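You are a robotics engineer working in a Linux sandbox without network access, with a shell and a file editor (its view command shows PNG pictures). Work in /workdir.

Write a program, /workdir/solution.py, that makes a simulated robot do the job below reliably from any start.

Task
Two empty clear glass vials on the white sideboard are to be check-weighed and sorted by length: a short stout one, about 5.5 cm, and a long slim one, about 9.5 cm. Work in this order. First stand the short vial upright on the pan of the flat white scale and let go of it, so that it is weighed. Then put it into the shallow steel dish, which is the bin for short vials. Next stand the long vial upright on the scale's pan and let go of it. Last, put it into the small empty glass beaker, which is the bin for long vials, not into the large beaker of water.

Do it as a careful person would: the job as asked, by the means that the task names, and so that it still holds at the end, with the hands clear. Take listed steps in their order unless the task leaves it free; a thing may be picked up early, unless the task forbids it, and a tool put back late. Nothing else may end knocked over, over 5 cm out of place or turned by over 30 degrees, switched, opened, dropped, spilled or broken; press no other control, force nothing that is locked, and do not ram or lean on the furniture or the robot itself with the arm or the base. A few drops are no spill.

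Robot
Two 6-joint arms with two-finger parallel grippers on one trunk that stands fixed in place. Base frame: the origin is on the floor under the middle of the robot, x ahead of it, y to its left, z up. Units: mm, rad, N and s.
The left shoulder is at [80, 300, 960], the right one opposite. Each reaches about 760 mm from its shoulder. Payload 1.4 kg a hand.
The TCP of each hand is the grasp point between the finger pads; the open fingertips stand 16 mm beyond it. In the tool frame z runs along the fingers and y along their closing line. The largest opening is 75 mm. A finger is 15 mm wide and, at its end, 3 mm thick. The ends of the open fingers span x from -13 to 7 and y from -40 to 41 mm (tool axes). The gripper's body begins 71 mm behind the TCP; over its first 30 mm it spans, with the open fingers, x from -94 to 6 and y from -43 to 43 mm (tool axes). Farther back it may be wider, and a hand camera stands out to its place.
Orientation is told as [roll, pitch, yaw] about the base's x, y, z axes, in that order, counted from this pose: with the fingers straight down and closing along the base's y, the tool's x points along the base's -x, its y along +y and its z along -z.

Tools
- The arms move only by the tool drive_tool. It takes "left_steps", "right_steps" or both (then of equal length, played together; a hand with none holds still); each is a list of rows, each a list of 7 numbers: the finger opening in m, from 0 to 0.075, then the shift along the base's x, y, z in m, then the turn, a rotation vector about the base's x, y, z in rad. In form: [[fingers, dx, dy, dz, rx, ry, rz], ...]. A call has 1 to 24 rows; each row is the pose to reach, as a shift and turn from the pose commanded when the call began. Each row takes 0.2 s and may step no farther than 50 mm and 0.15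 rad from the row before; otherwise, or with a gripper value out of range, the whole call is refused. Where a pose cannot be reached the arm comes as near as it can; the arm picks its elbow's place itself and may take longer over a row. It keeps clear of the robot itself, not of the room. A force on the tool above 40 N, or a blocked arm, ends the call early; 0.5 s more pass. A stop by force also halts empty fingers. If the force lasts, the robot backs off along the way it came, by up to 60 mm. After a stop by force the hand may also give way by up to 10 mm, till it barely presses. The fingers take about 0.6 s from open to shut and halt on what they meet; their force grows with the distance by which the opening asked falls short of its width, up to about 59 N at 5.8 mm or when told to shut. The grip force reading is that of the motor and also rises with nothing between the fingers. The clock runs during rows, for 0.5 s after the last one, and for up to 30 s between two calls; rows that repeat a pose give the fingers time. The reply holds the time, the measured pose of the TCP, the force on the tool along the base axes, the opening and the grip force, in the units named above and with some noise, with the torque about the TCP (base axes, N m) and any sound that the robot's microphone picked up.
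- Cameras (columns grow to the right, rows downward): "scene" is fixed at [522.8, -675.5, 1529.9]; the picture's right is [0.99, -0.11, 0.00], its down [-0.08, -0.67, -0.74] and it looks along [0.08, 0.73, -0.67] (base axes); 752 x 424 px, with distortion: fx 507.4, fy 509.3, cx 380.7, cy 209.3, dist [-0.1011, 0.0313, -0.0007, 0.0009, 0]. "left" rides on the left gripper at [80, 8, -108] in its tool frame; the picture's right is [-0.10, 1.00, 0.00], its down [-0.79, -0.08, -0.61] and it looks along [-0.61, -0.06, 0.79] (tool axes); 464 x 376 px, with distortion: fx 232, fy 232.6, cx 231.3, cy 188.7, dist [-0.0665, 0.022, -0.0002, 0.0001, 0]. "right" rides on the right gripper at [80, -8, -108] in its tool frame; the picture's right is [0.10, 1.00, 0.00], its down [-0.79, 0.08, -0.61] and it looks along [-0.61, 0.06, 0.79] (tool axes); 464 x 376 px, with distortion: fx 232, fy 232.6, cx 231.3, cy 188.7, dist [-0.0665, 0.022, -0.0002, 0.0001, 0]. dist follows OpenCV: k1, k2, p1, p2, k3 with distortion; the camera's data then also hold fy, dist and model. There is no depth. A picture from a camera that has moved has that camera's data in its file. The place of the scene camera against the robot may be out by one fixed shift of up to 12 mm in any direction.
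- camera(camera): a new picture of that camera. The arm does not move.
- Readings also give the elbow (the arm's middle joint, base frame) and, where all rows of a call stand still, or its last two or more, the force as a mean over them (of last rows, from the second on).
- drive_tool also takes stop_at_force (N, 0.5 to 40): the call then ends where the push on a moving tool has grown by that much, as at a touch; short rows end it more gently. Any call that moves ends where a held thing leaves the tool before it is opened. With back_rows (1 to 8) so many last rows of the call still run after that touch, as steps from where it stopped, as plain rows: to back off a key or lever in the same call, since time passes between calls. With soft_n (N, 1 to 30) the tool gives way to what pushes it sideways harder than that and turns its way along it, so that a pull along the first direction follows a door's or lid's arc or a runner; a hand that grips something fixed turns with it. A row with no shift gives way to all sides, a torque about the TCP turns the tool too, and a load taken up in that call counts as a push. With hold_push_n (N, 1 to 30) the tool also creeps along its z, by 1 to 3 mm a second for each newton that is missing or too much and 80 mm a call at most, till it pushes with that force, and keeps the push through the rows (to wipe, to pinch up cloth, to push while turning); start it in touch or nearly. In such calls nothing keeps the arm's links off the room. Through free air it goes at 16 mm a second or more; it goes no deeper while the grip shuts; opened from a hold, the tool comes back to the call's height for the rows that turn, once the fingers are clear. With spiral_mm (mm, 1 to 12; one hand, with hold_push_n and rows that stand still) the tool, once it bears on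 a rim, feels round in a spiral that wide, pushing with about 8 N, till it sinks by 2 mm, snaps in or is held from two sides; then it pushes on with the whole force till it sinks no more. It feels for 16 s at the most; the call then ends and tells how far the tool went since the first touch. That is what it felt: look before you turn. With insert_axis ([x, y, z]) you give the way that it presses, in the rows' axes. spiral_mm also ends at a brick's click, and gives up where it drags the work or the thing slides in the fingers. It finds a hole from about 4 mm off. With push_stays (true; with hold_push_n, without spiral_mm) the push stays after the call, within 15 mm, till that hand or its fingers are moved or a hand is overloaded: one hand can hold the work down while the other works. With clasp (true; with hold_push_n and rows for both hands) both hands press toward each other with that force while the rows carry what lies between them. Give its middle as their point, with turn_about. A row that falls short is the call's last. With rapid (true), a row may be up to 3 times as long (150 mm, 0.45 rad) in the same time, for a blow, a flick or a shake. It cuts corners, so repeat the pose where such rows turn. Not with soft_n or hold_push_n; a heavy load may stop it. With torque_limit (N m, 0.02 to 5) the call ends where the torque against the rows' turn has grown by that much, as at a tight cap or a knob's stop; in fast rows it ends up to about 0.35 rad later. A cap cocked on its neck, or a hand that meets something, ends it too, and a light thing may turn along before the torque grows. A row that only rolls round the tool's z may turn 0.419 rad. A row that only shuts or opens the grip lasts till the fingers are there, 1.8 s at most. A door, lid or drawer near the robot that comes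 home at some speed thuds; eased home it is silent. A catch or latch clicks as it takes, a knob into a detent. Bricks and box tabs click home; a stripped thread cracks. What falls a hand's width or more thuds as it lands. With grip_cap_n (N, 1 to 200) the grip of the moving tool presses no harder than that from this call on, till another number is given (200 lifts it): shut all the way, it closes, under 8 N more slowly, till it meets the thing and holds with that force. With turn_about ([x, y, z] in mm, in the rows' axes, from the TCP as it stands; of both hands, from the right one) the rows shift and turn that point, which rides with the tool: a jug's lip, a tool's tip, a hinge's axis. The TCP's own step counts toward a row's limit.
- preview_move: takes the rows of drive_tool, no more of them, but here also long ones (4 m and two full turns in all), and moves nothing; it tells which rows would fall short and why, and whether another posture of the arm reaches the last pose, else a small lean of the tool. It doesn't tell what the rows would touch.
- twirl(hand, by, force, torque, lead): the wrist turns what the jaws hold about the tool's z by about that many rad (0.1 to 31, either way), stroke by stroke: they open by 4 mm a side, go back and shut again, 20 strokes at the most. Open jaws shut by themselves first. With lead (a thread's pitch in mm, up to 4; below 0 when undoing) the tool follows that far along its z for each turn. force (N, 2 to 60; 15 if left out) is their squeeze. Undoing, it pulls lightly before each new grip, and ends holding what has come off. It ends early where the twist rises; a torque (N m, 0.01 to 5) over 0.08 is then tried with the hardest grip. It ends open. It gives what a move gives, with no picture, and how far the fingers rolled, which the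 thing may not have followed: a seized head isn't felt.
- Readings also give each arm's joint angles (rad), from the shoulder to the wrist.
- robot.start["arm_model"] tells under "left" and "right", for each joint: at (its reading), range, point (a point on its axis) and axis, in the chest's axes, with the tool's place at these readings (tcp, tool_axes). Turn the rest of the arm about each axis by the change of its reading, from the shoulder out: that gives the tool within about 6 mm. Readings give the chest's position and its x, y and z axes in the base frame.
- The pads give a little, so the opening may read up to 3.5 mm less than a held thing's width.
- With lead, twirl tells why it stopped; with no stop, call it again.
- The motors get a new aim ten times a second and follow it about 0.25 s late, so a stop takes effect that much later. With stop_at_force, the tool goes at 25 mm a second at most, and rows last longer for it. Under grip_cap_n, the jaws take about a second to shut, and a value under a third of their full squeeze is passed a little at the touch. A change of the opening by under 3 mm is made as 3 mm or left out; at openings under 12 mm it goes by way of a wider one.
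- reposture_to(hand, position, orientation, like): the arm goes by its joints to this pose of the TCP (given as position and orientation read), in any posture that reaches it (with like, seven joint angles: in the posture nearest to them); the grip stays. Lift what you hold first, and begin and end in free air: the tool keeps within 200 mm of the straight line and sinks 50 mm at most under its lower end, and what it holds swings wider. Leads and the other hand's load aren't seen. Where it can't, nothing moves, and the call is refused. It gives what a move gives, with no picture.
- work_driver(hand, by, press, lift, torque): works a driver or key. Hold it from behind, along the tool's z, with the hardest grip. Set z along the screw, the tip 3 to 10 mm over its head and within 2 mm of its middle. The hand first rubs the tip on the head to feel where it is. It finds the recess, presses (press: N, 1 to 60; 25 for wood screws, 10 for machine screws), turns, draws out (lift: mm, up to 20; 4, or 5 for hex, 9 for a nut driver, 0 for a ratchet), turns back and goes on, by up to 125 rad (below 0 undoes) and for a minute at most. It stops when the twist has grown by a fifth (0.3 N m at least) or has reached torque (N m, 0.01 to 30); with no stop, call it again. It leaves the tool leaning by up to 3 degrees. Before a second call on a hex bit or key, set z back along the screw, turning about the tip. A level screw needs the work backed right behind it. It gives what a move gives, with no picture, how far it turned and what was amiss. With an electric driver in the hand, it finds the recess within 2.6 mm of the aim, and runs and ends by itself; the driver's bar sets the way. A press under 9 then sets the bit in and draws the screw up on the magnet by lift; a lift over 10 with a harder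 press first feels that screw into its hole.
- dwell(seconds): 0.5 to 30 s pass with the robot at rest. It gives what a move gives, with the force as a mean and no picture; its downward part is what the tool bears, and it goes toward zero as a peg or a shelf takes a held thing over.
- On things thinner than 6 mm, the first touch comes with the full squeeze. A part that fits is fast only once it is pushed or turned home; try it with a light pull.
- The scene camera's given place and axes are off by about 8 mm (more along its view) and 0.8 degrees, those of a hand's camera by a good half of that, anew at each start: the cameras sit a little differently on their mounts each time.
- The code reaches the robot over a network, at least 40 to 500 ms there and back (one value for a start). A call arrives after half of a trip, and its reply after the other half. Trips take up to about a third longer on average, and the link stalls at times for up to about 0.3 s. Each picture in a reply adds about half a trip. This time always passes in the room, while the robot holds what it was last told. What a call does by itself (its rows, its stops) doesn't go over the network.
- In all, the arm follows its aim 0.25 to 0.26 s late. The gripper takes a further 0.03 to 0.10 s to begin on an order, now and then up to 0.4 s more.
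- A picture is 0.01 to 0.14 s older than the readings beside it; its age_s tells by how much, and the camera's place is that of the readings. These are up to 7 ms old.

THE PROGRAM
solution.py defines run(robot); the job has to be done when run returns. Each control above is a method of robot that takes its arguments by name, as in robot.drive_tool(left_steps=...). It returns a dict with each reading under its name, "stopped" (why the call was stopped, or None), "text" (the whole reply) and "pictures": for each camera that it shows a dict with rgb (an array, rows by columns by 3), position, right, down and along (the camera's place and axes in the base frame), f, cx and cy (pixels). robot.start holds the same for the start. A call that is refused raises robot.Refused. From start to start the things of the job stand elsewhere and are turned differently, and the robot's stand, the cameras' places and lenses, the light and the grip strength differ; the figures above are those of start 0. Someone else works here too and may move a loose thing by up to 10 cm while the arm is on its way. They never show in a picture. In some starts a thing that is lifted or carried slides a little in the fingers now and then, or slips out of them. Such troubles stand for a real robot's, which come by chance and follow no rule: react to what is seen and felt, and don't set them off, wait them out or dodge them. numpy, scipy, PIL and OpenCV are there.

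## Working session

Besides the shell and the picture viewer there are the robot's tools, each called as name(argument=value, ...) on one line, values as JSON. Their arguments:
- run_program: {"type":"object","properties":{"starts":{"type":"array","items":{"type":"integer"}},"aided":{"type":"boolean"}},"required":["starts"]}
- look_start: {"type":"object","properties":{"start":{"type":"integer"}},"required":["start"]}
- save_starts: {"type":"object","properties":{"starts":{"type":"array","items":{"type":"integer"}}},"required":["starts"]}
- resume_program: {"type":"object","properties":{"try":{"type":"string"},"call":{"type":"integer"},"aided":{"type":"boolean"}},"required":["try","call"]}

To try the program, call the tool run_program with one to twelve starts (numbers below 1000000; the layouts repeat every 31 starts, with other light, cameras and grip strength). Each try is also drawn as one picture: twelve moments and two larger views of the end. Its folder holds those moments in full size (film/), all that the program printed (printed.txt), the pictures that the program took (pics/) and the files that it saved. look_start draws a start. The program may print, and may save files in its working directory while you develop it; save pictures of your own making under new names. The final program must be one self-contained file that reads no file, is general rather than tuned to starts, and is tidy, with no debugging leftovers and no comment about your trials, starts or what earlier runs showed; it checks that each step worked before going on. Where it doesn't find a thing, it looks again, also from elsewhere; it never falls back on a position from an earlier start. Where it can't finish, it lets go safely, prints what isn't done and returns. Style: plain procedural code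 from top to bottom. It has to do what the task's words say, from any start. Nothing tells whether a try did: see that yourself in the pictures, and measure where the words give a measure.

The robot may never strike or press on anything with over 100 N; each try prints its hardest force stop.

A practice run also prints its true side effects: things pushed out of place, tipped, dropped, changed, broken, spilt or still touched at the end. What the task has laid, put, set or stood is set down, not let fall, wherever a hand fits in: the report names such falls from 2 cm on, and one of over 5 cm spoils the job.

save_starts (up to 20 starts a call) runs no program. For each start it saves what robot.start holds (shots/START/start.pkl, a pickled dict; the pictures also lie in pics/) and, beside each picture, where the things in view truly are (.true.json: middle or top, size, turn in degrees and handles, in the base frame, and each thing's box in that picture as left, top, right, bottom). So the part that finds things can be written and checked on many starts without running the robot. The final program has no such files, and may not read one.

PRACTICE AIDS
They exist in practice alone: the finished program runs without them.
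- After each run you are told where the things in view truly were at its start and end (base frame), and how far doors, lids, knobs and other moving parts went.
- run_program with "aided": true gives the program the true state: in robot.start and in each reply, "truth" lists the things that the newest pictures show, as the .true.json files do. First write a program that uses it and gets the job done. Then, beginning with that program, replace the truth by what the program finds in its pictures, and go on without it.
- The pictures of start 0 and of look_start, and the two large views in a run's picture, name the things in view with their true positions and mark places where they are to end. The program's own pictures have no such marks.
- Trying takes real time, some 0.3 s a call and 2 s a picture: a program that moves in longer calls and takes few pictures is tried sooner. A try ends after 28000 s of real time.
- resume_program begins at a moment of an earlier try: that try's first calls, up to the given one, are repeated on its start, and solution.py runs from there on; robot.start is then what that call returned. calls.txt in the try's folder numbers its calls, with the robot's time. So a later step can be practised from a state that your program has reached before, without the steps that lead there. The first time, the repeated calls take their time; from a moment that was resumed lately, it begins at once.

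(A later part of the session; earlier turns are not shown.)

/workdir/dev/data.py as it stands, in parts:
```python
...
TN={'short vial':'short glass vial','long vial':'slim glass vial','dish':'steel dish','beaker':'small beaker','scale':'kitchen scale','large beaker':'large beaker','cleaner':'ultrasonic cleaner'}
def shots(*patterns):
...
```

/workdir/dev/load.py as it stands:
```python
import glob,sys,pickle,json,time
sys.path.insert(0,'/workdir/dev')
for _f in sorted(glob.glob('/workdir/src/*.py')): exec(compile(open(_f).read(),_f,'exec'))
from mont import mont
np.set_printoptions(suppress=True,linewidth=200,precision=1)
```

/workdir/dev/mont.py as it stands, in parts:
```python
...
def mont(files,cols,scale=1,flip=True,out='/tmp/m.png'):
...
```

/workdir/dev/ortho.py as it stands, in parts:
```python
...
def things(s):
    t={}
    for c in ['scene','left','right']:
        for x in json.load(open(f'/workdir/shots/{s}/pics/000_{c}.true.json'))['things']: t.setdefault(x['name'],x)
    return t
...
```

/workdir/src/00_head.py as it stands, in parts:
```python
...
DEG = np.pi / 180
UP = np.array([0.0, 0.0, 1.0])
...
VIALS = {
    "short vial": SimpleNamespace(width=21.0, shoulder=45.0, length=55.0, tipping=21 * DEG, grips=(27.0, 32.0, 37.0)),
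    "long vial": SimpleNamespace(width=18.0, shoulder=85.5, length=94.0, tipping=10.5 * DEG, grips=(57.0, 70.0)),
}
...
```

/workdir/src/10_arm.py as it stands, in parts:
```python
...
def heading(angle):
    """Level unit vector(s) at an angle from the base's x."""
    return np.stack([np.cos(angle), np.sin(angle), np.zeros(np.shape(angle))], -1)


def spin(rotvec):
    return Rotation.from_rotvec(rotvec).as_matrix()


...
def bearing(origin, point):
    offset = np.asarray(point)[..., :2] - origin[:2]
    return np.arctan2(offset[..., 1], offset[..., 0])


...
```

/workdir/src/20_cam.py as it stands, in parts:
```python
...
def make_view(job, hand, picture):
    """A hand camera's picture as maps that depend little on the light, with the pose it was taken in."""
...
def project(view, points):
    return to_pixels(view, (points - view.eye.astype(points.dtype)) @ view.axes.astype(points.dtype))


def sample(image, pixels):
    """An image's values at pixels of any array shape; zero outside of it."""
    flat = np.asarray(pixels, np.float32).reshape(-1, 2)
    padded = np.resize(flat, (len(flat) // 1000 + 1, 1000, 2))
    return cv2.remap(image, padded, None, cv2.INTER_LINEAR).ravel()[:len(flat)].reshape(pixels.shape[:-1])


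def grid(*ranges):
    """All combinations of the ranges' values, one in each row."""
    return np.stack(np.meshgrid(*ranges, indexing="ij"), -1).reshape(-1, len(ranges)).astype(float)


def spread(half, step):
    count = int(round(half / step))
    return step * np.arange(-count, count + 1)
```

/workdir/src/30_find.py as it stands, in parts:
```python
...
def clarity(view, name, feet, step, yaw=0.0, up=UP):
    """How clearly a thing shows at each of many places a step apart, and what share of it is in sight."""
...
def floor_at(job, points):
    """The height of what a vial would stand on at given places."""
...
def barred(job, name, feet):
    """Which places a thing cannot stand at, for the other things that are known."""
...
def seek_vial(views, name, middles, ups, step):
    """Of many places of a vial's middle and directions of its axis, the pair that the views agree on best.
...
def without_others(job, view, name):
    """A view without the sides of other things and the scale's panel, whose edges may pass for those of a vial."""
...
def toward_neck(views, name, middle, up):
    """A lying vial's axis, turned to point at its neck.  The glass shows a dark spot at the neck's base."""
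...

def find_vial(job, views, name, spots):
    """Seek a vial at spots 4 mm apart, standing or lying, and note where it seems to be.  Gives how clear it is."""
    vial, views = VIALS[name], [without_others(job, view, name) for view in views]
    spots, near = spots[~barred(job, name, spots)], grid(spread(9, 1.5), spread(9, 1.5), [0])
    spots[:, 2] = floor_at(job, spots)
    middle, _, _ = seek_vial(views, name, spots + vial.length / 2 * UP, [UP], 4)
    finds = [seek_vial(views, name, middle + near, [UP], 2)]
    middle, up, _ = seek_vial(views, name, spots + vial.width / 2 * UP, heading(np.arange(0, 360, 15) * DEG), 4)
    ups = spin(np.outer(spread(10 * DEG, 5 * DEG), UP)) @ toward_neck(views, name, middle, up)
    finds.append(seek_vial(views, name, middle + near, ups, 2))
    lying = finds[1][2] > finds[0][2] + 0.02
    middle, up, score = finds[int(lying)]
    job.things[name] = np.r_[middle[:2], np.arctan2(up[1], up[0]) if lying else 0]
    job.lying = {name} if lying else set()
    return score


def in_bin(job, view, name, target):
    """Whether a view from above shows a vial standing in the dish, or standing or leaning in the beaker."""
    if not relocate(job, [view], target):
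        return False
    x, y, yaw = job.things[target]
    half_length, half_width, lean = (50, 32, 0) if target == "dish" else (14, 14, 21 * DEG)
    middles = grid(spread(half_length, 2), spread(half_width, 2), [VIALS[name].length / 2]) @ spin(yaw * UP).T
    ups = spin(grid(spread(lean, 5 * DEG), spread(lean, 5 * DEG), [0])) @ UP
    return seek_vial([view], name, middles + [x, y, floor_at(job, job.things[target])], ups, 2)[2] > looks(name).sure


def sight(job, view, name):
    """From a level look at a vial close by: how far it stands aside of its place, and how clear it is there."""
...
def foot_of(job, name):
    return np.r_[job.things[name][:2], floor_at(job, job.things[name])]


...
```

View /tmp/m.png

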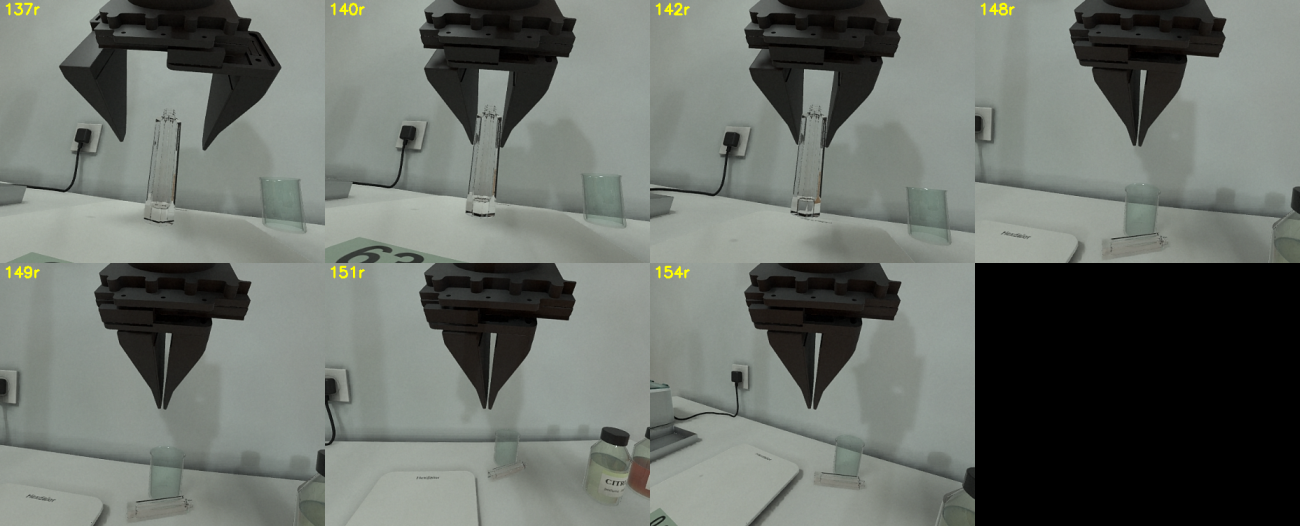

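```bash
cd /workdir; python3 dev/rep.py 1 runs/018_start63 | grep -v "update_\|sight\|relocate\|spot" | cut -c1-175 | tail -n +2 | head -70
```

```text
   42 release short vial foot 818->818 tilt 1->0
   60 ! set_down/hover/travel/move stopped in row 8 (left hand): the held thing left the tool;  
   60 travel left -> False  
   60 hover dish -> None  err(ahead,side,up) [  1.2 -26.5  67.4] tilt est 2 true 90 foot 800
   60 set_down dish -> False  
   62 let_go  -> None  
   69 find_vial short vial -> 0.33  err [ 2.2 -4. ] tilt 90 LYING at [668.  92.] 75°
   77   short vial shifts [2. 6. 0.] tilt 90->90 in stand_up/close_on/set_fingers
   77 close_on left short vial -> None  
   78   short vial shifts [-9. -8. -1.] tilt 90->90 in stand_up/back_off/set_fingers
   79   short vial shifts [-4.  0.  1.] tilt 90->90 in stand_up/back_off/move
   79 stand_up short vial -> True  
   86 find_vial short vial -> 0.32  err [ 1.2 -3. ] tilt 90 LYING at [656.  91.] 70°
   94   short vial shifts [-12.   0.   0.] tilt 90->90 in stand_up/close_on/set_fingers
   96 close_on left short vial -> {hand=left width=20.0 pitch=2.43 foot=[ 31.    0.  -28.8]}  
   96 plan_laying [550. 341. 814.] 
   106 ! stand_up/let_go/back_off/move  left hand out of reach, approached as far as the arm can: row 10 (row 10: joint 4 at its end (1 is at the shoulder); short by 8.0 
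   107 ! stand_up/let_go/back_off/move  left hand out of reach, approached as far as the arm can: row 11 (row 11: joint 4 at its end (1 is at the shoulder); short by 7.0 
   108 ! stand_up/let_go/back_off/move  left hand out of reach, approached as far as the arm can: row 10 (row 10: joint 4 at its end (1 is at the shoulder); short by 9.0 
   108 let_go  -> None  
   108 stand_up short vial -> True  
   116 find_vial short vial -> 0.31  err [1.6 0.9] tilt 90 LYING at [555. 319.] 90°
   126 close_on left short vial -> {hand=left width=20.6 pitch=2.06 foot=[24.3 -0.  -6.7]}  
   126 plan_laying [550. 303. 814.] 
   136 let_go  -> None  
   136 stand_up short vial -> True 2s 
   143 find_vial short vial -> 0.32  err [ 1.4 -2.4] tilt 90 LYING at [551. 300.] -90°
   155 close_on left short vial -> {hand=left width=20.6 pitch=1.09 foot=[20.6 -0.  17.7]}  
   166 release short vial foot 818->818 tilt 1->0
   168 stand_up short vial -> True  
   176 find_vial short vial -> 0.4  err [-5.2 -0.3] tilt 0 upright
   184 take  -> {hand=left width=20.6 pitch=1.01 foot=[26.6  0.  17. ]}  err(ahead,side,up) [-2.2 -3.3 15.9] tilt est 1 true 5 foot 826
   197 release short vial foot 804->804 tilt 2->0
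   214 ! set_down/hover/travel/move stopped in row 12 (right hand): the held thing left the tool 
   214 travel right -> False  
   214 hover scale -> None  err(ahead,side,up) [51.6 61.1 98.2] tilt est 1 true 90 foot 800
   214 set_down scale -> False  
   216 let_go  -> None  
   222 find_vial long vial -> 0.23  err [2.5 5.3] tilt 90 LYING at [ 602. -187.] 80°
   226 find_vial long vial -> 0.24  err [1.  6.3] tilt 90 LYING at [ 600. -186.] 80°
   236 close_on right long vial -> {hand=right width=17.3 pitch=2.21 foot=[ 41.8  -0.  -25. ]}  
   236 plan_laying [ 550. -300.  814.] 
   242 ! stand_up/let_go/back_off/move  right hand out of reach, approached as far as the arm can: row 10 (row 10: joint 4 at its end (1 is at the shoulder); short by 5.0
   243 ! stand_up/let_go/back_off/move  right hand out of reach, approached as far as the arm can: row 11 (row 11: joint 4 at its end (1 is at the shoulder); short by 5.0
   244 ! stand_up/let_go/back_off/move  right hand out of reach, approached as far as the arm can: row 11 (row 11: joint 4 at its end (1 is at the shoulder); short by 5.0
   244 let_go  -> None  
   244 stand_up long vial -> True  
   251 find_vial long vial -> 0.32  err [ 2.2 -1.9] tilt 90 LYING at [ 553. -306.] -90°
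   268 close_on right long vial -> {hand=right width=17.3 pitch=1.24 foot=[52.6  0.  23.9]}  
   281 release long vial foot 818->818 tilt 1->0
   283 stand_up long vial -> True  
   290 find_vial long vial -> 0.24  err [5.2 2.8] tilt 0 upright
   311 release long vial foot 818->818 tilt 1->0
   337 lower_into_beaker right -> True  err(ahead,side,up) [5.8 1.5 2.3] tilt est 16 true 17 foot 826 vial-beaker [-8.3 -1.8]
   338   long vial shifts [ 17.   2. -23.] tilt 17->4 in set_down/back_off/set_fingers
   338 release long vial foot 826->803 tilt 17->4
   339   long vial shifts [-3. -1.  0.] tilt 4->0 in set_down/back_off/move
```

```bash
cd /workdir && cat dev/data.py dev/load.py dev/mont.py; ls runs | sed 's/_start.*//' | uniq -c | tr '\n' ' '; ls runs/*/log.pkl | wc -l; df -h /workdir | tail -1
```

```text
# shots(pattern): every camera call of dbg runs, with calibrated job snapshot, truth and caller chain
exec(open('/workdir/dev/load.py').read())
import copy,os
TN={'short vial':'short glass vial','long vial':'slim glass vial','dish':'steel dish','beaker':'small beaker','scale':'kitchen scale','large beaker':'large beaker','cleaner':'ultrasonic cleaner'}
def shots(*patterns):
  for pattern in patterns:
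    for d in sorted(glob.glob('/workdir/runs/'+pattern)):
        P=pickle.load(open(d+'/log.pkl','rb')); T={t['name']:t for t in P['start'].get('truth') or []}; reading=P['start']; k=0
        L=P['log']; cal=[e['job'] for e in L if e['name']=='note' and e['fn']=='calibrate'][-1]
        stock=[e['job'] for e in L if e['name']=='note' and e['fn']=='plan_transfer'][0]
        first={}
        for e in L:
            if e['name']!='note':
                for t in e['out'].get('truth') or []: first.setdefault(t['name'],t)
        T={**first,**T}
        for i,e in enumerate(L):
            if e['name']=='note': continue
            k+=1; o=e['out']; T.update({t['name']:t for t in o.get('truth') or []})
            if e['name']!='camera': reading=o; continue
            fns=[s.split(':')[0] for s in e['stack'][:-1]]
            j=copy.deepcopy(e['job']); j['things'].pop('large beaker',0); stock['things'].pop('large beaker',0); job=SimpleNamespace(reading=reading,**{'lying':set(),'missed':[],**j})
            if 'take_stock' in fns:
                job.things=dict(stock['things']); job.front=stock['front']
                for h in HANDS: job.arms[h].offsets=cal['arms'][h].offsets; job.arms[h].mount=cal['arms'][h].mount
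            hand=e['kw']['camera']
            nxt=[]
            for x in L[i+1:]:
                if x['name']!='note': break
                nxt.append(x)
            s=SimpleNamespace(run=d.split('/')[-1].replace('_start','_'),k=k,fns=fns,job=job,hand=hand,T=dict(T),notes=nxt,picture=o['pictures'][hand])
            s.view=lambda s=s: make_view(s.job,s.hand,s.picture)
            s.true=lambda n,s=s: np.r_[s.T[TN[n]]['centre'][:2],s.T[TN[n]].get('yaw',0)*DEG]
            held=[a.held for a in job.arms.values() if a.held]; s.held=held[0] if held else None
            yield s
import glob,sys,pickle,json,time
sys.path.insert(0,'/workdir/dev')
for _f in sorted(glob.glob('/workdir/src/*.py')): exec(compile(open(_f).read(),_f,'exec'))
from mont import mont
np.set_printoptions(suppress=True,linewidth=200,precision=1)
import cv2,sys,numpy as np,glob,os
def mont(files,cols,scale=1,flip=True,out='/tmp/m.png'):
    ims=[]
    for f in files:
        i=cv2.imread(f) if isinstance(f,str) else f
        if flip and isinstance(f,str) and 'scene' not in f: i=i[::-1,::-1].copy()
        i=cv2.resize(i,None,fx=scale,fy=scale,interpolation=cv2.INTER_CUBIC if scale>1 else cv2.INTER_AREA)
        if isinstance(f,str): cv2.putText(i,os.path.basename(f)[:-4],(5,15),0,.5,(0,255,255),1)
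        ims.append(i)
    H=max(i.shape[0] for i in ims);W=max(i.shape[1] for i in ims)
    ims=[np.pad(i,((0,H-i.shape[0]),(0,W-i.shape[1]),(0,0))) for i in ims]
    while len(ims)%cols: ims.append(np.zeros_like(ims[0]))
    cv2.imwrite(out,np.vstack([np.hstack(ims[k:k+cols]) for k in range(0,len(ims),cols)]))
if __name__=='__main__': mont(sys.argv[3:],int(sys.argv[1]),float(sys.argv[2]))
      1 003       2 004       4 005       2 006      12 007       1 008      10 009       3 010      10 011      12 012       2 013       4 014       4 015       8 016      10 017       4 018 76
/dev/vda        252G  6.1G   76G   8% /
```

```bash
cd /workdir && cat > dev/sights.py <<'E'
# collect all sight views (take / is_at) into /tmp/sights.pkl
exec(open('/workdir/dev/data.py').read())
out=[]
for s in shots('009*','011*','012*','016*','018*','019*','02*'):
    n=[x for x in s.notes if x['fn']=='sight']
    if not n or not ('take' in s.fns or 'is_at' in s.fns): continue
    name=n[0]['args'][-1]
    if name not in s.job.things: continue
    t=s.T[TN[name]]
    out.append(dict(run=s.run,k=s.k,fn=s.fns[-2] if s.fns[-1]=='look' else s.fns[-1],job=s.job,hand=s.hand,picture=s.picture,name=name,true=np.array(t['centre'],float),tilt=t['tilt'],yaw=t['yaw'],res=n[0]['result']))
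pickle.dump(out,open('/tmp/sights.pkl','wb')); print(len(out))
E
python3 dev/sights.py
cat > /tmp/s2.py <<'E'
exec(open('/workdir/dev/load.py').read())
S=pickle.load(open('/tmp/sights.pkl','rb')); rows=[];ims=[]
for s in S:
    v=make_view(s['job'],s['hand'],s['picture']); aside,sc=sight(s['job'],v,s['name']); f=foot_of(s['job'],s['name'])
    F=spin(bearing(v.eye,f)*UP); e=((f-s['true'])@F)[:2]; a=(aside@F)[1]
    rows.append([s['fn']=='take',sc,e[0],e[1],a,e[1]+a,s['tilt'],np.linalg.norm((f-v.eye)[:2])])
    if sc<0.2 or abs(e[1]+a)>6:
        print(s['run'],s['k'],s['fn'],s['name'],np.round(rows[-1][1:],2).tolist())
        i=np.ascontiguousarray(s['picture']['rgb'][...,::-1])
        for p,c in ((f,(0,0,255)),(f+aside,(0,255,0))):
            for z in (0,VIALS[s['name']].length): cv2.circle(i,tuple(int(x) for x in project(v,p+z*UP)),2,c,-1)
        i=np.ascontiguousarray(i[::-1,::-1][90:350,110:350]); cv2.putText(i,'%s:%d %.2f'%(s['run'],s['k'],sc),(3,14),0,.45,(0,255,255),1); ims.append(i)
R=np.array(rows); ok=(R[:,6]<5)&(R[:,0]>0)&(abs(R[:,3])<15)
for n,c in (('score',1),('ahead',2),('side',3),('aside',4),('after',5)): print(n,np.percentile(R[ok,c],[0,2,10,50,90,98,100]).round(2).tolist())
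mont(ims[:24],6,1)
E
python3 /tmp/s2.py
```

```text
480
009_11 129 take long vial [0.19, -1.22, 1.69, -0.75, 0.94, 0.0, 192.36]
009_11 142 take long vial [0.19, -0.52, 2.66, -3.0, -0.34, 0.0, 191.3]
009_12 47 is_at short vial [0.16, 5.2, 2.05, -1.5, 0.55, 0.0, 192.37]
009_13 24 take short vial [0.17, 3.95, -0.47, -4.5, -4.97, 0.0, 188.25]
009_13 30 take short vial [0.16, 3.94, -0.51, -3.0, -3.51, 0.0, 189.12]
009_13 38 take short vial [0.29, 4.08, -4.12, -4.5, -8.62, 0.0, 136.28]
009_15 98 take long vial [0.15, 8.55, 1.15, 6.0, 7.15, 0.0, 186.89]
009_6 26 take short vial [0.27, 4.37, -4.13, -2.25, -6.38, 0.0, 142.86]
009_8 70 take short vial [0.12, 8.33, 3.16, 3.75, 6.91, 0.0, 143.95]
009_9 51 take short vial [0.13, 2.45, -1.89, 0.75, -1.14, 0.0, 181.96]
011_11 26 take short vial [0.14, 2.52, 0.09, -3.0, -2.91, 0.0, 144.0]
011_11 36 take short vial [0.12, 0.65, -0.51, 0.0, -0.51, 0.0, 144.18]
011_5 45 is_at short vial [0.28, -4.6, 2.24, 4.5, 6.74, 0.0, 187.0]
011_5 52 take short vial [0.17, -3.1, 2.55, 1.5, 4.05, 0.0, 188.19]
011_6 26 take short vial [0.29, 0.3, -4.13, -3.0, -7.13, 0.0, 142.97]
011_6 43 is_at short vial [0.32, -2.44, -4.53, -2.25, -6.78, 0.0, 196.93]
012_41 57 take short vial [0.29, 1.05, -2.59, -3.75, -6.34, 0.0, 139.12]
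012_42 26 take short vial [0.14, 3.47, 0.56, -3.0, -2.44, 0.0, 137.11]
012_42 36 take short vial [0.17, 5.81, -0.67, -1.5, -2.17, 0.0, 137.46]
012_48 24 take short vial [0.16, 1.64, 5.4, -2.25, 3.15, 0.0, 183.1]
012_48 70 take short vial [0.2, 0.02, 3.37, -1.5, 1.87, 0.0, 126.8]
012_50 35 take short vial [0.15, 2.64, 3.41, -7.5, -4.09, 0.0, 187.95]
016_41 54 take short vial [0.35, 2.43, -5.03, -2.25, -7.28, 0.0, 139.01]
016_48 24 take short vial [0.17, 0.39, 5.49, -0.75, 4.74, 0.0, 183.24]
016_53 92 take long vial [0.17, 7.33, -0.17, 1.5, 1.33, 0.0, 191.73]
018_57 77 take long vial [0.12, 3.96, 2.31, 10.5, 12.81, 0.0, 203.12]
018_57 85 take long vial [0.15, 6.87, 2.33, 10.5, 12.83, 0.0, 203.59]
018_58 79 take long vial [0.2, 12.79, -5.19, 0.0, -5.19, 0.0, 145.96]
018_63 24 take short vial [0.18, 7.38, 2.17, 0.0, 2.17, 0.0, 191.8]
score [0.12, 0.15, 0.24, 0.33, 0.43, 0.48, 0.55]
ahead [-4.3, -3.21, -2.13, 1.03, 5.31, 8.17, 13.0]
side [-5.82, -5.01, -3.76, -0.36, 3.23, 5.34, 6.2]
aside [-7.5, -5.25, -3.0, 0.0, 3.0, 4.59, 10.5]
after [-8.62, -5.2, -3.55, -0.5, 3.16, 5.23, 12.83]
```

View /tmp/m.png

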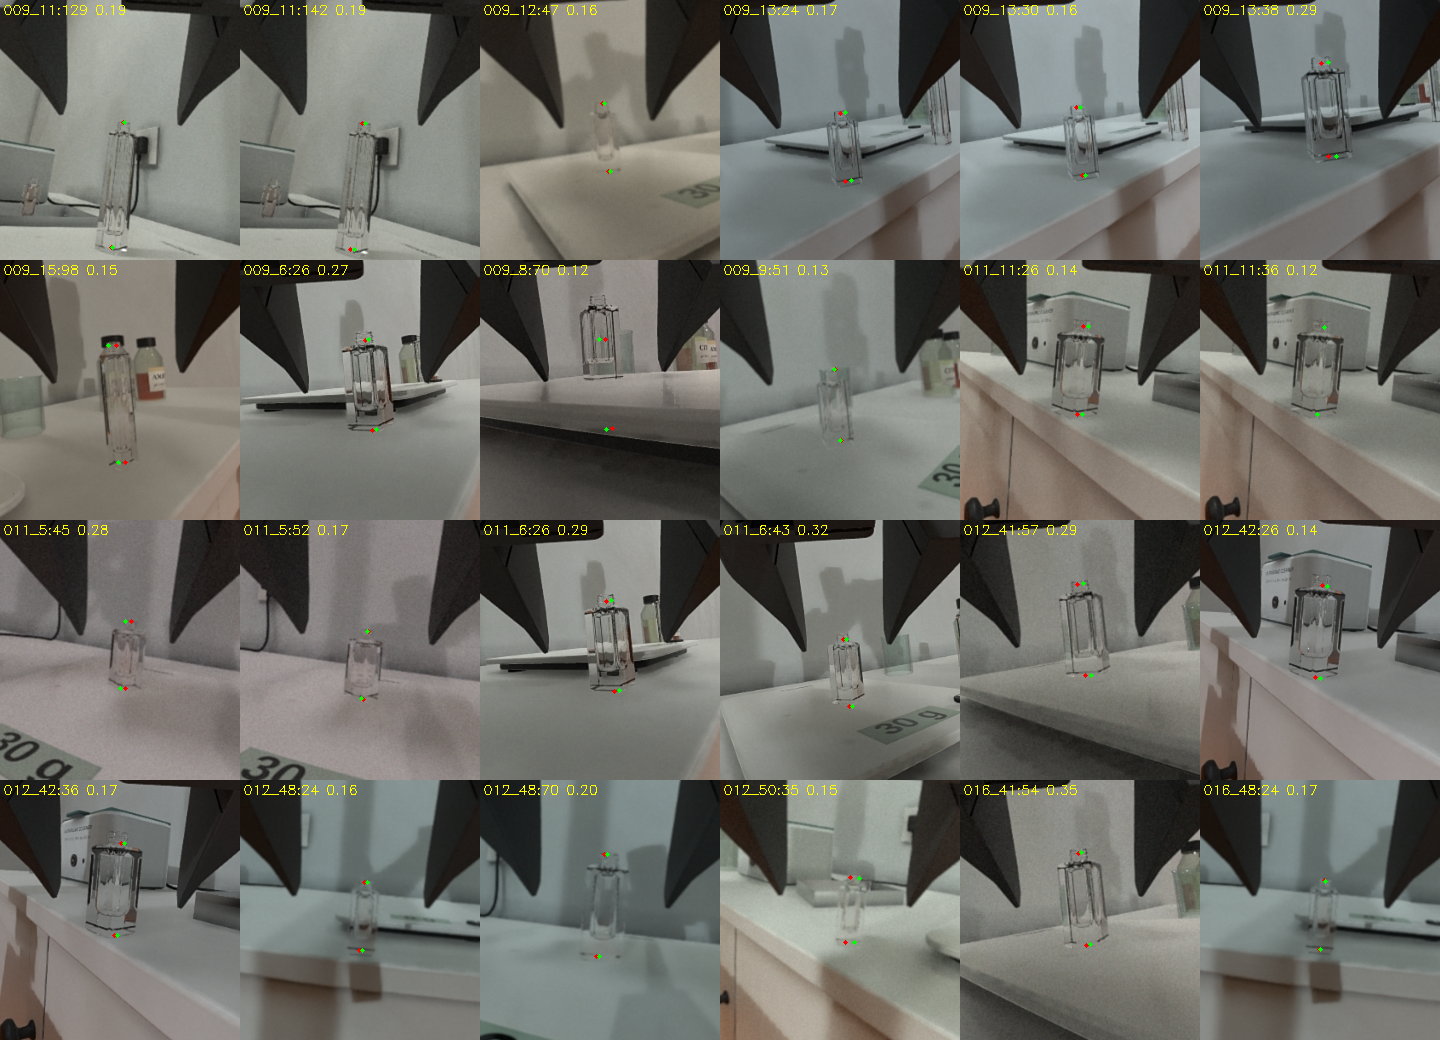

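```bash
cd /workdir && cat > dev/exams.py <<'E'
# collect all two-view examinations into /tmp/exams.pkl
exec(open('/workdir/dev/data.py').read())
out=[];prev=None
for s in shots('013*','014*','015*','016*','018*','019*','02*'):
    if 'examine' in s.fns and 'look_down_on' in s.fns:
        n=[x for x in s.notes if x['fn']=='find_vial']
        if n and prev is not None:
            name=n[0]['args'][-1]; t=s.T[TN[name]]
            out.append(dict(run=s.run,k=s.k,name=name,job=s.job,shots=[(p.job,p.hand,p.picture) for p in (prev,s)],true=np.array(t['centre'],float),tilt=t['tilt'],yaw=t['yaw']))
    prev=s
pickle.dump(out,open('/tmp/exams.pkl','wb')); print(len(out))
E
python3 dev/exams.py
cat > /tmp/e1.py <<'E'
exec(open('/workdir/dev/load.py').read())
E=pickle.load(open('/tmp/exams.pkl','rb'))
for e in E:
    job,name=e['job'],e['name']; vial=VIALS[name]
    last=job.things[name]*[1,1,0]
    if np.linalg.norm((last-e['true'])[:2])>120 or e['true'][2]<790: continue
    raw=[make_view(*s) for s in e['shots']]; msk=[without_others(job,v,name) for v in raw]
    spots=last+grid(spread(120,4),spread(120,4),[0]); spots=spots[~barred(job,name,spots)]; spots[:,2]=floor_at(job,spots); near=grid(spread(9,1.5),spread(9,1.5),[0])
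    o=[]
    for views in (raw,msk):
        m,_,_=seek_vial(views,name,spots+vial.length/2*UP,[UP],4); m,_,sc=seek_vial(views,name,m+near,[UP],2)
        o.append('%.2f@%3.0f'%(sc,np.linalg.norm((m-e['true'])[:2])))
    m,up,_=seek_vial(msk,name,spots+vial.width/2*UP,heading(np.arange(0,360,15)*DEG),4)
    ups=spin(np.outer(spread(10*DEG,5*DEG),UP))@toward_neck(msk,name,m,up); m,up,sc=seek_vial(msk,name,m+near,ups,2)
    each=[clarity(v,name,(m-vial.length/2*up)[None],2,up=up)[:,0] for v in msk+raw]
    print(e['run'],e['k'],name[0],'LY' if e['tilt']>45 else 'up','U raw',o[0],'msk',o[1],'L %.2f@%3.0f'%(sc,np.linalg.norm((m-e['true'])[:2])),' '.join('%.2f/%.1f'%tuple(x) for x in each))
E
timeout 570 python3 /tmp/e1.py
```

```text
138
013_44 43 s up U raw 0.30@  5 msk 0.26@  3 L 0.07@ 15 -0.07/0.7 0.17/0.6 -0.12/1.0 0.38/1.0
013_44 121 l up U raw 0.43@  1 msk 0.42@  1 L 0.21@ 33 0.15/1.0 0.25/0.9 0.15/1.0 0.16/1.0
013_44 143 l LY U raw 0.10@ 93 msk 0.08@ 96 L 0.29@  3 0.29/0.8 0.21/0.8 0.34/1.0 0.22/1.0
013_44 166 l LY U raw 0.09@ 40 msk 0.09@ 40 L 0.32@  2 0.38/1.0 0.25/1.0 0.38/1.0 0.25/1.0
013_44 174 l LY U raw 0.06@ 29 msk 0.08@ 41 L 0.36@  4 0.43/1.0 0.30/1.0 0.43/1.0 0.30/1.0
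013_44 191 l LY U raw 0.08@ 41 msk 0.09@ 38 L 0.33@  2 0.36/1.0 0.30/1.0 0.36/1.0 0.30/1.0
013_44 206 l LY U raw 0.07@ 29 msk 0.07@ 42 L 0.32@  1 0.44/1.0 0.21/1.0 0.44/1.0 0.21/1.0
013_44 237 l up U raw 0.37@  7 msk 0.35@  6 L 0.21@ 33 0.11/0.7 0.21/0.6 0.07/1.0 0.25/1.0
013_44 286 l LY U raw 0.08@121 msk 0.09@ 26 L 0.23@  8 0.18/0.7 0.20/0.8 0.18/0.7 0.21/0.8
013_44 310 l LY U raw 0.10@121 msk 0.09@ 40 L 0.35@  1 0.41/1.0 0.29/1.0 0.41/1.0 0.29/1.0
013_44 326 l LY U raw 0.10@123 msk 0.08@ 38 L 0.32@  1 0.43/1.0 0.22/1.0 0.43/1.0 0.22/1.0
013_44 342 l LY U raw 0.10@117 msk 0.08@ 38 L 0.29@  3 0.34/1.0 0.23/1.0 0.34/1.0 0.23/1.0
013_44 358 l LY U raw 0.06@110 msk 0.08@ 41 L 0.32@  0 0.36/1.0 0.29/1.0 0.36/1.0 0.29/1.0
013_44 390 l up U raw 0.37@  7 msk 0.36@  6 L 0.25@ 36 0.14/0.7 0.24/0.7 0.09/1.0 0.23/1.0
013_51 43 s LY U raw 0.12@ 32 msk 0.11@ 32 L 0.32@  2 0.29/0.9 0.28/0.8 0.34/1.0 0.28/1.0
013_51 47 s LY U raw 0.11@ 33 msk 0.11@ 33 L 0.28@  1 0.27/1.0 0.26/0.8 0.27/1.0 0.22/1.0
013_51 73 s LY U raw 0.16@ 19 msk 0.16@ 19 L 0.31@  4 0.27/1.0 0.36/1.0 0.27/1.0 0.36/1.0
013_51 106 s up U raw 0.40@  5 msk 0.40@  8 L 0.20@ 18 0.06/0.8 0.30/0.9 -0.04/1.0 0.23/1.0
013_51 181 l up U raw 0.50@  2 msk 0.46@  2 L 0.16@ 35 0.17/1.0 0.16/1.0 0.17/1.0 0.16/1.0
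013_51 202 l LY U raw 0.10@174 msk 0.08@ 46 L 0.22@  9 0.15/0.7 0.19/0.7 0.15/0.7 0.19/0.7
013_51 225 l LY U raw 0.07@101 msk 0.09@ 43 L 0.32@  1 0.27/1.0 0.35/0.9 0.27/1.0 0.35/0.9
013_51 250 l LY U raw 0.10@ 99 msk 0.06@ 42 L 0.36@  3 0.40/1.0 0.33/1.0 0.40/1.0 0.33/1.0
013_51 280 l up U raw 0.41@  3 msk 0.37@  3 L 0.30@ 35 0.15/0.6 0.28/0.7 0.07/1.0 0.29/1.0
013_51 330 l LY U raw 0.08@106 msk 0.07@193 L 0.05@ 34 0.01/0.3 0.04/0.3 0.01/0.3 -0.01/0.5
014_41 45 s LY U raw 0.17@ 18 msk 0.14@ 12 L 0.35@  4 0.33/0.8 0.24/0.6 0.40/1.0 0.18/1.0
014_41 73 s LY U raw 0.05@ 14 msk 0.11@ 14 L 0.32@  3 0.19/0.8 0.39/1.0 0.22/1.0 0.39/1.0
014_41 102 s up U raw 0.38@  5 msk 0.32@  5 L 0.22@ 15 0.03/0.8 0.32/0.7 -0.07/1.0 0.32/1.0
014_41 152 s LY U raw 0.14@ 11 msk 0.14@ 11 L 0.31@  5 0.30/1.0 0.32/1.0 0.30/1.0 0.32/1.0
014_41 177 s LY U raw 0.05@ 18 msk 0.07@ 66 L 0.25@  5 0.24/1.0 0.25/1.0 0.24/1.0 0.25/1.0
014_41 211 s up U raw 0.41@  3 msk 0.34@  5 L 0.23@ 12 0.06/0.9 0.37/0.9 0.04/1.0 0.32/1.0
014_41 260 l LY U raw 0.11@ 35 msk 0.18@ 40 L 0.28@  1 0.25/0.9 0.26/0.8 0.28/1.0 0.32/1.0
014_41 264 l LY U raw 0.07@ 49 msk 0.11@ 38 L 0.25@  4 0.25/0.9 0.21/0.9 0.28/1.0 0.24/1.0
014_41 288 l LY U raw 0.05@ 39 msk 0.05@ 36 L 0.38@  0 0.43/1.0 0.33/1.0 0.43/1.0 0.33/1.0
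014_41 318 l up U raw 0.33@  6 msk 0.30@  7 L 0.28@ 36 0.14/0.5 0.26/0.7 0.14/1.0 0.23/1.0
014_41 370 l LY U raw 0.07@147 msk 0.08@ 46 L 0.22@  4 0.28/0.8 0.11/0.8 0.31/1.0 0.13/1.0
014_41 394 l LY U raw 0.05@ 38 msk 0.10@ 41 L 0.35@  5 0.34/1.0 0.36/1.0 0.34/1.0 0.36/1.0
014_41 426 l up U raw 0.40@  3 msk 0.34@  3 L 0.30@ 36 0.12/0.6 0.32/0.7 0.04/1.0 0.33/1.0
014_44 44 s LY U raw 0.12@ 13 msk 0.12@ 13 L 0.28@  5 0.34/0.8 0.18/1.0 0.37/0.9 0.18/1.0
014_44 75 s LY U raw 0.38@  7 msk 0.44@  6 L 0.37@ 15 0.16/0.8 0.51/0.9 0.07/1.0 0.44/1.0
014_44 126 s LY U raw 0.09@ 19 msk 0.06@ 20 L 0.27@  1 0.22/0.7 0.25/0.9 0.21/0.8 0.25/0.9
014_44 130 s LY U raw 0.06@149 msk 0.08@ 20 L 0.22@  3 0.06/0.8 0.34/1.0 0.08/1.0 0.34/1.0
014_44 159 s LY U raw 0.11@ 17 msk 0.11@ 17 L 0.37@  1 0.33/1.0 0.42/1.0 0.33/1.0 0.42/1.0
014_44 190 s up U raw 0.49@  7 msk 0.37@  7 L 0.31@ 18 0.35/0.8 0.13/0.6 0.31/1.0 0.11/1.0
014_44 240 l LY U raw 0.07@179 msk 0.06@255 L 0.05@ 32 0.01/0.0 0.06/0.1 0.01/0.4 0.02/0.5
014_44 244 l LY U raw 0.05@178 msk 0.08@178 L 0.16@ 21 0.15/0.3 0.04/0.5 0.15/0.7 -0.00/0.9
014_49 43 s LY U raw 0.08@ 17 msk 0.12@ 25 L 0.35@  3 0.42/0.9 0.19/0.8 0.46/1.0 0.27/1.0
014_51 43 s LY U raw 0.10@ 11 msk 0.11@ 18 L 0.35@  5 0.45/0.9 0.15/0.6 0.49/1.0 0.21/1.0
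014_51 47 s LY U raw 0.10@ 19 msk 0.10@ 19 L 0.28@  6 0.33/1.0 0.18/0.8 0.34/1.0 0.17/1.0
014_51 73 s LY U raw 0.20@ 98 msk 0.14@ 18 L 0.32@  4 0.28/1.0 0.36/1.0 0.28/1.0 0.36/1.0
014_51 100 s LY U raw 0.16@ 42 msk 0.15@ 18 L 0.31@  3 0.17/0.7 0.30/0.7 0.17/1.0 0.40/1.0
014_51 104 s LY U raw 0.10@ 46 msk 0.11@ 13 L 0.27@  4 0.18/0.8 0.28/0.8 0.18/1.0 0.23/1.0
014_51 129 s LY U raw 0.21@115 msk 0.11@ 19 L 0.34@  4 0.35/1.0 0.33/1.0 0.35/1.0 0.33/1.0
014_51 158 s up U raw 0.42@  8 msk 0.42@  8 L 0.27@ 19 0.08/0.8 0.37/0.8 0.08/1.0 0.49/1.0
014_51 208 s LY U raw 0.08@152 msk 0.06@ 26 L 0.31@  4 0.27/0.7 0.23/0.8 0.23/1.0 0.33/1.0
014_51 244 s LY U raw 0.39@105 msk 0.07@ 19 L 0.18@ 19 0.17/0.5 0.00/0.0 0.17/0.5 0.00/0.0
014_51 264 s LY U raw 0.00@126 msk 0.00@126 L 0.08@119 0.05/0.5 0.05/0.4 0.05/0.5 0.05/0.4
015_42 43 l LY U raw 0.03@ 97 msk 0.05@ 24 L 0.11@ 60 0.07/0.7 0.09/0.4 0.06/1.0 0.04/0.7
015_42 144 l up U raw 0.45@  6 msk 0.47@  4 L 0.29@ 34 0.13/0.8 0.37/0.8 0.13/1.0 0.36/1.0
015_42 195 l LY U raw 0.09@ 34 msk 0.11@ 37 L 0.24@  5 0.35/0.8 0.10/1.0 0.35/0.8 0.10/1.0
015_42 219 l LY U raw 0.07@ 44 msk 0.07@ 44 L 0.37@  6 0.41/1.0 0.32/1.0 0.41/1.0 0.32/1.0
015_42 250 l up U raw 0.39@ 10 msk 0.33@  9 L 0.26@ 36 0.18/0.5 0.19/0.6 0.13/1.0 0.20/1.0
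015_43 43 l LY U raw 0.05@125 msk 0.08@ 49 L 0.18@ 28 0.16/0.8 0.11/0.5 0.14/1.0 0.04/1.0
015_43 47 l LY U raw 0.17@ 99 msk 0.03@162 L 0.10@ 22 0.02/0.9 0.13/0.5 -0.01/1.0 0.08/0.8
015_43 66 l LY U raw 0.06@130 msk 0.06@103 L 0.13@ 30 0.13/0.7 0.07/0.6 0.12/1.0 -0.00/1.0
015_43 71 l LY U raw 0.09@197 msk 0.06@ 47 L 0.18@ 41 0.17/0.6 0.08/0.4 0.10/1.0 0.14/1.0
015_43 97 l LY U raw 0.14@128 msk 0.07@ 34 L 0.42@  3 0.42/1.0 0.43/1.0 0.42/1.0 0.43/1.0
015_43 121 l LY U raw 0.09@122 msk 0.05@ 43 L 0.39@  2 0.36/1.0 0.41/1.0 0.36/1.0 0.41/1.0
015_43 152 l up U raw 0.32@  5 msk 0.29@  3 L 0.24@ 37 0.16/0.7 0.22/0.7 0.09/1.0 0.10/1.0
015_43 200 l LY U raw 0.06@127 msk 0.04@121 L 0.31@  4 0.27/0.8 0.23/0.7 0.36/1.0 0.23/1.0
015_43 226 l LY U raw 0.16@117 msk 0.07@ 40 L 0.33@  4 0.29/1.0 0.37/1.0 0.29/1.0 0.37/1.0
015_43 256 l up U raw 0.37@  5 msk 0.33@  4 L 0.30@ 37 0.19/0.5 0.23/0.6 0.11/1.0 0.19/1.0
015_51 43 s LY U raw 0.16@ 16 msk 0.18@ 20 L 0.31@  3 0.28/0.8 0.21/0.6 0.34/1.0 0.16/1.0
015_51 47 s LY U raw 0.15@128 msk 0.07@ 21 L 0.30@  7 0.20/0.8 0.28/0.7 0.17/1.0 0.25/1.0
015_51 77 s LY U raw 0.17@105 msk 0.10@ 26 L 0.31@  5 0.28/1.0 0.35/1.0 0.28/1.0 0.35/1.0
015_51 101 s LY U raw 0.18@103 msk 0.11@ 24 L 0.34@  5 0.31/1.0 0.37/1.0 0.31/1.0 0.37/1.0
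015_51 114 s LY U raw 0.19@105 msk 0.11@ 23 L 0.32@  4 0.24/1.0 0.40/1.0 0.24/1.0 0.40/1.0
015_51 123 s LY U raw 0.18@107 msk 0.09@ 19 L 0.30@  3 0.23/1.0 0.36/1.0 0.23/1.0 0.36/1.0
015_51 171 s LY U raw 0.53@  9 msk 0.54@  8 L 0.35@ 18 0.14/0.9 0.50/0.9 0.08/1.0 0.44/1.0
015_51 213 s LY U raw 0.08@ 25 msk 0.11@ 24 L 0.29@  1 0.27/0.8 0.23/0.8 0.27/0.8 0.30/1.0
015_51 217 s LY U raw 0.04@ 83 msk 0.08@ 17 L 0.30@  0 0.29/0.8 0.23/0.8 0.31/1.0 0.30/1.0
015_51 241 s LY U raw 0.05@128 msk 0.09@ 18 L 0.30@  5 0.26/0.8 0.29/0.9 0.27/1.0 0.28/1.0
015_51 250 s LY U raw 0.02@ 81 msk 0.13@ 25 L 0.27@  2 0.21/0.9 0.30/1.0 0.25/1.0 0.29/1.0
015_51 281 s LY U raw 0.19@121 msk 0.12@ 24 L 0.29@  7 0.28/1.0 0.30/1.0 0.28/1.0 0.30/1.0
015_51 296 s LY U raw 0.17@ 71 msk 0.10@ 21 L 0.31@  3 0.30/1.0 0.32/1.0 0.30/1.0 0.32/1.0
015_51 305 s LY U raw 0.19@122 msk 0.11@ 22 L 0.33@  4 0.33/1.0 0.34/1.0 0.33/1.0 0.34/1.0
015_51 320 s LY U raw 0.06@102 msk 0.09@ 21 L 0.30@  4 0.23/1.0 0.37/1.0 0.23/1.0 0.37/1.0
015_51 335 s LY U raw 0.19@122 msk 0.08@ 22 L 0.30@  5 0.29/1.0 0.30/1.0 0.29/1.0 0.30/1.0
015_51 350 s LY U raw 0.17@122 msk 0.11@ 23 L 0.31@  4 0.29/1.0 0.34/1.0 0.29/1.0 0.34/1.0
016_49 61 s up U raw 0.52@  3 msk 0.27@  1 L 0.19@ 21 0.07/0.4 0.18/0.5 -0.05/1.0 0.11/1.0
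016_49 68 s up U raw 0.55@  3 msk 0.29@  1 L 0.24@ 25 0.03/0.4 0.24/0.6 -0.20/1.0 0.24/1.0
016_49 75 s up U raw 0.55@  3 msk 0.28@  2 L 0.22@ 14 0.13/0.4 0.19/0.6 0.07/1.0 0.23/1.0
016_49 82 s up U raw 0.51@  4 msk 0.24@  3 L 0.18@ 25 -0.02/0.3 0.18/0.5 -0.18/1.0 0.08/1.0
016_53 90 l up U raw 0.28@  9 msk 0.20@  7 L 0.19@ 45 0.04/0.5 0.21/0.5 -0.06/1.0 0.18/1.0
018_57 83 l up U raw 0.33@  8 msk 0.22@  7 L 0.18@ 33 0.07/0.4 0.17/0.5 0.02/1.0 0.04/1.0
018_63 69 s LY U raw 0.12@ 25 msk 0.12@ 17 L 0.33@  5 0.18/0.6 0.33/0.7 0.14/1.0 0.38/1.0
018_63 86 s LY U raw 0.08@  8 msk 0.13@ 14 L 0.32@  3 0.18/0.5 0.29/0.7 0.17/1.0 0.25/1.0
018_63 116 s LY U raw 0.21@152 msk 0.17@ 22 L 0.31@  2 0.25/0.8 0.30/0.9 0.30/1.0 0.29/1.0
018_63 143 s LY U raw 0.10@ 75 msk 0.15@ 22 L 0.32@  3 0.18/0.8 0.39/0.9 0.23/1.0 0.43/1.0
018_63 176 s up U raw 0.49@  4 msk 0.40@  5 L 0.26@ 13 0.02/0.9 0.45/0.9 -0.00/1.0 0.39/1.0
018_63 222 l LY U raw 0.06@ 60 msk 0.06@ 44 L 0.23@  6 0.22/1.0 0.16/0.5 0.22/1.0 0.16/0.5
018_63 226 l LY U raw 0.07@100 msk 0.07@ 42 L 0.24@  6 0.23/1.0 0.26/1.0 0.23/1.0 0.26/1.0
018_63 251 l LY U raw 0.14@174 msk 0.06@ 45 L 0.32@  3 0.30/1.0 0.34/1.0 0.30/1.0 0.34/1.0
018_63 290 l up U raw 0.29@ 11 msk 0.24@  6 L 0.21@ 39 0.12/0.6 0.20/0.7 0.04/1.0 0.14/1.0
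```

```bash
cd /workdir && cp -r src dev/old6 && python3 - <<'E'
p='/workdir/src/30_find.py'; s=open(p).read()
a=s.index('def find_vial('); b=s.index('def in_bin(')
s=s[:a]+'''def find_vial(job, views, name, spots):
    """Seek a vial at spots 4 mm apart, standing or lying, and note where it seems to be.  Gives how clear it is."""
    vial, masked = VIALS[name], [without_others(job, view, name) for view in views]
    spots, near = spots[~barred(job, name, spots)], grid(spread(9, 1.5), spread(9, 1.5), [0])
    spots[:, 2] = floor_at(job, spots)
    standing, _, _ = seek_vial(masked, name, spots + vial.length / 2 * UP, [UP], 4)
    standing, _, standing_score = seek_vial(views, name, standing + near, [UP], 2)
    lying, up, _ = seek_vial(masked, name, spots + vial.width / 2 * UP, heading(np.arange(0, 360, 15) * DEG), 4)
    ups = spin(np.outer(spread(10 * DEG, 5 * DEG), UP)) @ toward_neck(masked, name, lying, up)
    lying, up, lying_score = seek_vial(masked, name, lying + near, ups, 2)
    lying_score = min(lying_score, seek_vial(views, name, lying[None], [up], 2)[2])
    if lying_score > standing_score + 0.02:
        job.things[name], job.lying = np.r_[lying[:2], np.arctan2(up[1], up[0])], {name}
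        return lying_score
    job.things[name], job.lying = standing * [1, 1, 0], set()
    return standing_score


'''+s[b:]
open(p,'w').write(s)
E
cat > /tmp/s3.py <<'E'
exec(open('/workdir/dev/load.py').read())
S=pickle.load(open('/tmp/sights.pkl','rb'))
def streak(view,name,feet,up=UP,outer=(1.0,1.35)):
    vial=VIALS[name]; side=np.cross(up,feet-view.eye); side/=np.linalg.norm(side,axis=1,keepdims=True)
    def at(ys,hs):
        g=grid(ys,hs); P=np.float32(feet[:,None]+g[:,:1]*side[:,None]+g[:,1:]*up); px=project(view,P); al=project(view,P+np.float32(up))-px; al/=np.linalg.norm(al,axis=-1,keepdims=True)+1e-6
        v=sample(view.edges[0],px)*(al[...,1]**2-al[...,0]**2)-2*sample(view.edges[1],px)*al[...,0]*al[...,1]; seen=sample(view.free,px)>.99
        return (v*seen).sum(1)/(seen.sum(1)+.15*len(g))
    hs=np.linspace(10,vial.shoulder-5,6); w=vial.width
    ins=at(w*np.array([-.55,-.3,0,.3,.55]),hs)
    out=at(w*np.array([-outer[1],-outer[0],outer[0],outer[1]]),hs)
    top=at(w*np.array([-.55,-.3,0,.3,.55]),vial.length+np.array([6,11]))
    return ins,out,top
R=[]
for s in S:
    if s['tilt']>5 or s['run']=='009_8': continue
    v=make_view(s['job'],s['hand'],s['picture']); f=foot_of(s['job'],s['name']); F=spin(bearing(v.eye,f)*UP)
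    if np.linalg.norm((f-s['true'])[:2])>16: continue
    shifts=grid([0],spread(90,0.75),spread(6,1.5)); feet=f+shifts@F.T
    clear,seen=clarity(v,s['name'],feet,1); sc=clear/(.7*seen+.3)
    R.append(dict(id='%s:%d'%(s['run'],s['k']),y=shifts[:,1],sc=sc,st=np.array(streak(v,s['name'],feet)),e=((f-s['true'])@F)[1],seen=seen))
pickle.dump(R,open('/tmp/R.pkl','wb'))
E
python3 /tmp/s3.py; cat > /tmp/s4.py <<'E'
import pickle,numpy as np
R=pickle.load(open('/tmp/R.pkl','rb'))
def ev(label,fn):
    T=[];Fa=[];D=[]
    for r in R:
        sc=fn(r); m=abs(r['y'])<=12; i=np.where(m,sc-0.0003*r['y']**2,-9).argmax(); T.append(sc[i]); D.append(abs(r['y'][i]+r['e'])); Fa.append(sc[abs(r['y'])>26].max())
    T,Fa,D=map(np.array,(T,Fa,D))
    print(label,'true',np.percentile(T,[0,1,3,10,50]).round(2).tolist(),'false',np.percentile(Fa,[50,90,97,99,100]).round(2).tolist(),'margin',np.sort(T-Fa)[:5].round(2).tolist(),'err',np.percentile(D,[50,90,99,100]).round(1).tolist())
ev('now',lambda r:r['sc'])
ev('ins',lambda r:r['st'][0])
ev('ins-out',lambda r:r['st'][0]-r['st'][1])
ev('ins-max(out,0)',lambda r:r['st'][0]-np.maximum(r['st'][1],0))
ev('ins-.7out-.3top',lambda r:r['st'][0]-.7*r['st'][1]-.3*r['st'][2])
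ev('ins-.7out-.6top+',lambda r:r['st'][0]-.7*np.maximum(r['st'][1],0)-.6*np.maximum(r['st'][2],0))
for w in (.25,.4,.6):
  ev('mix%.2f'%w,lambda r:(1-w)*r['sc']+w*(r['st'][0]-.7*r['st'][1]-.3*r['st'][2]))
  ev('mix+%.2f'%w,lambda r:(1-w)*r['sc']+w*(r['st'][0]-.7*np.maximum(r['st'][1],0)-.6*np.maximum(r['st'][2],0)))
E
python3 /tmp/s4.py
```

```text
now true [0.13, 0.16, 0.18, 0.25, 0.33] false [0.09, 0.17, 0.23, 0.26, 0.31] margin [0.0, 0.009999999776482582, 0.009999999776482582, 0.019999999552965164, 0.029999999329447746] err [1.6, 4.1, 7.1, 12.8]
ins true [0.02, 0.07, 0.11, 0.2, 0.41] false [0.11, 0.27, 0.36, 0.43, 0.56] margin [-0.12, -0.08, -0.07, -0.07, -0.04] err [2.0, 4.8, 7.2, 9.2]
ins-out true [0.25, 0.28, 0.31, 0.38, 0.57] false [0.26, 0.39, 0.5, 0.55, 0.76] margin [-0.22, -0.09, -0.07, -0.06, -0.04] err [2.0, 4.7, 6.8, 9.1]
ins-max(out,0) true [0.02, 0.07, 0.11, 0.2, 0.41] false [0.11, 0.26, 0.34, 0.38, 0.56] margin [-0.12, -0.08, -0.07, -0.05, -0.04] err [2.0, 4.8, 7.2, 9.2]
ins-.7out-.3top true [0.19, 0.22, 0.26, 0.32, 0.52] false [0.19, 0.37, 0.44, 0.51, 0.7] margin [-0.14, -0.12, -0.11, -0.11, -0.1] err [2.0, 4.7, 7.0, 9.1]
ins-.7out-.6top+ true [0.01, 0.06, 0.1, 0.17, 0.38] false [0.09, 0.25, 0.34, 0.38, 0.55] margin [-0.12, -0.1, -0.1, -0.07, -0.06] err [2.1, 4.7, 7.3, 10.7]
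mix0.25 true [0.13, 0.19, 0.24, 0.27, 0.36] false [0.08, 0.15, 0.2, 0.25, 0.34] margin [0.0, 0.05, 0.06, 0.07, 0.09] err [1.6, 4.0, 7.0, 7.3]
mix+0.25 true [0.09, 0.14, 0.19, 0.23, 0.33] false [0.05, 0.14, 0.19, 0.24, 0.31] margin [-0.02, 0.04, 0.06, 0.07, 0.08] err [1.6, 4.1, 7.1, 12.8]
mix0.40 true [0.16, 0.21, 0.25, 0.28, 0.38] false [0.08, 0.16, 0.21, 0.26, 0.41] margin [-0.0, 0.04, 0.06, 0.07, 0.07] err [1.6, 4.0, 7.1, 7.7]
mix+0.40 true [0.07, 0.12, 0.17, 0.22, 0.32] false [0.04, 0.13, 0.19, 0.24, 0.36] margin [-0.04, 0.04, 0.05, 0.06, 0.06] err [1.6, 4.1, 7.1, 7.5]
mix0.60 true [0.15, 0.21, 0.24, 0.29, 0.41] false [0.11, 0.2, 0.27, 0.31, 0.49] margin [-0.03, -0.01, 0.02, 0.03, 0.04] err [1.7, 4.2, 6.9, 7.3]
mix+0.60 true [0.05, 0.1, 0.14, 0.19, 0.33] false [0.05, 0.16, 0.2, 0.26, 0.41] margin [-0.06, -0.02, -0.01, 0.03, 0.04] err [1.7, 4.1, 6.9, 7.4]
```

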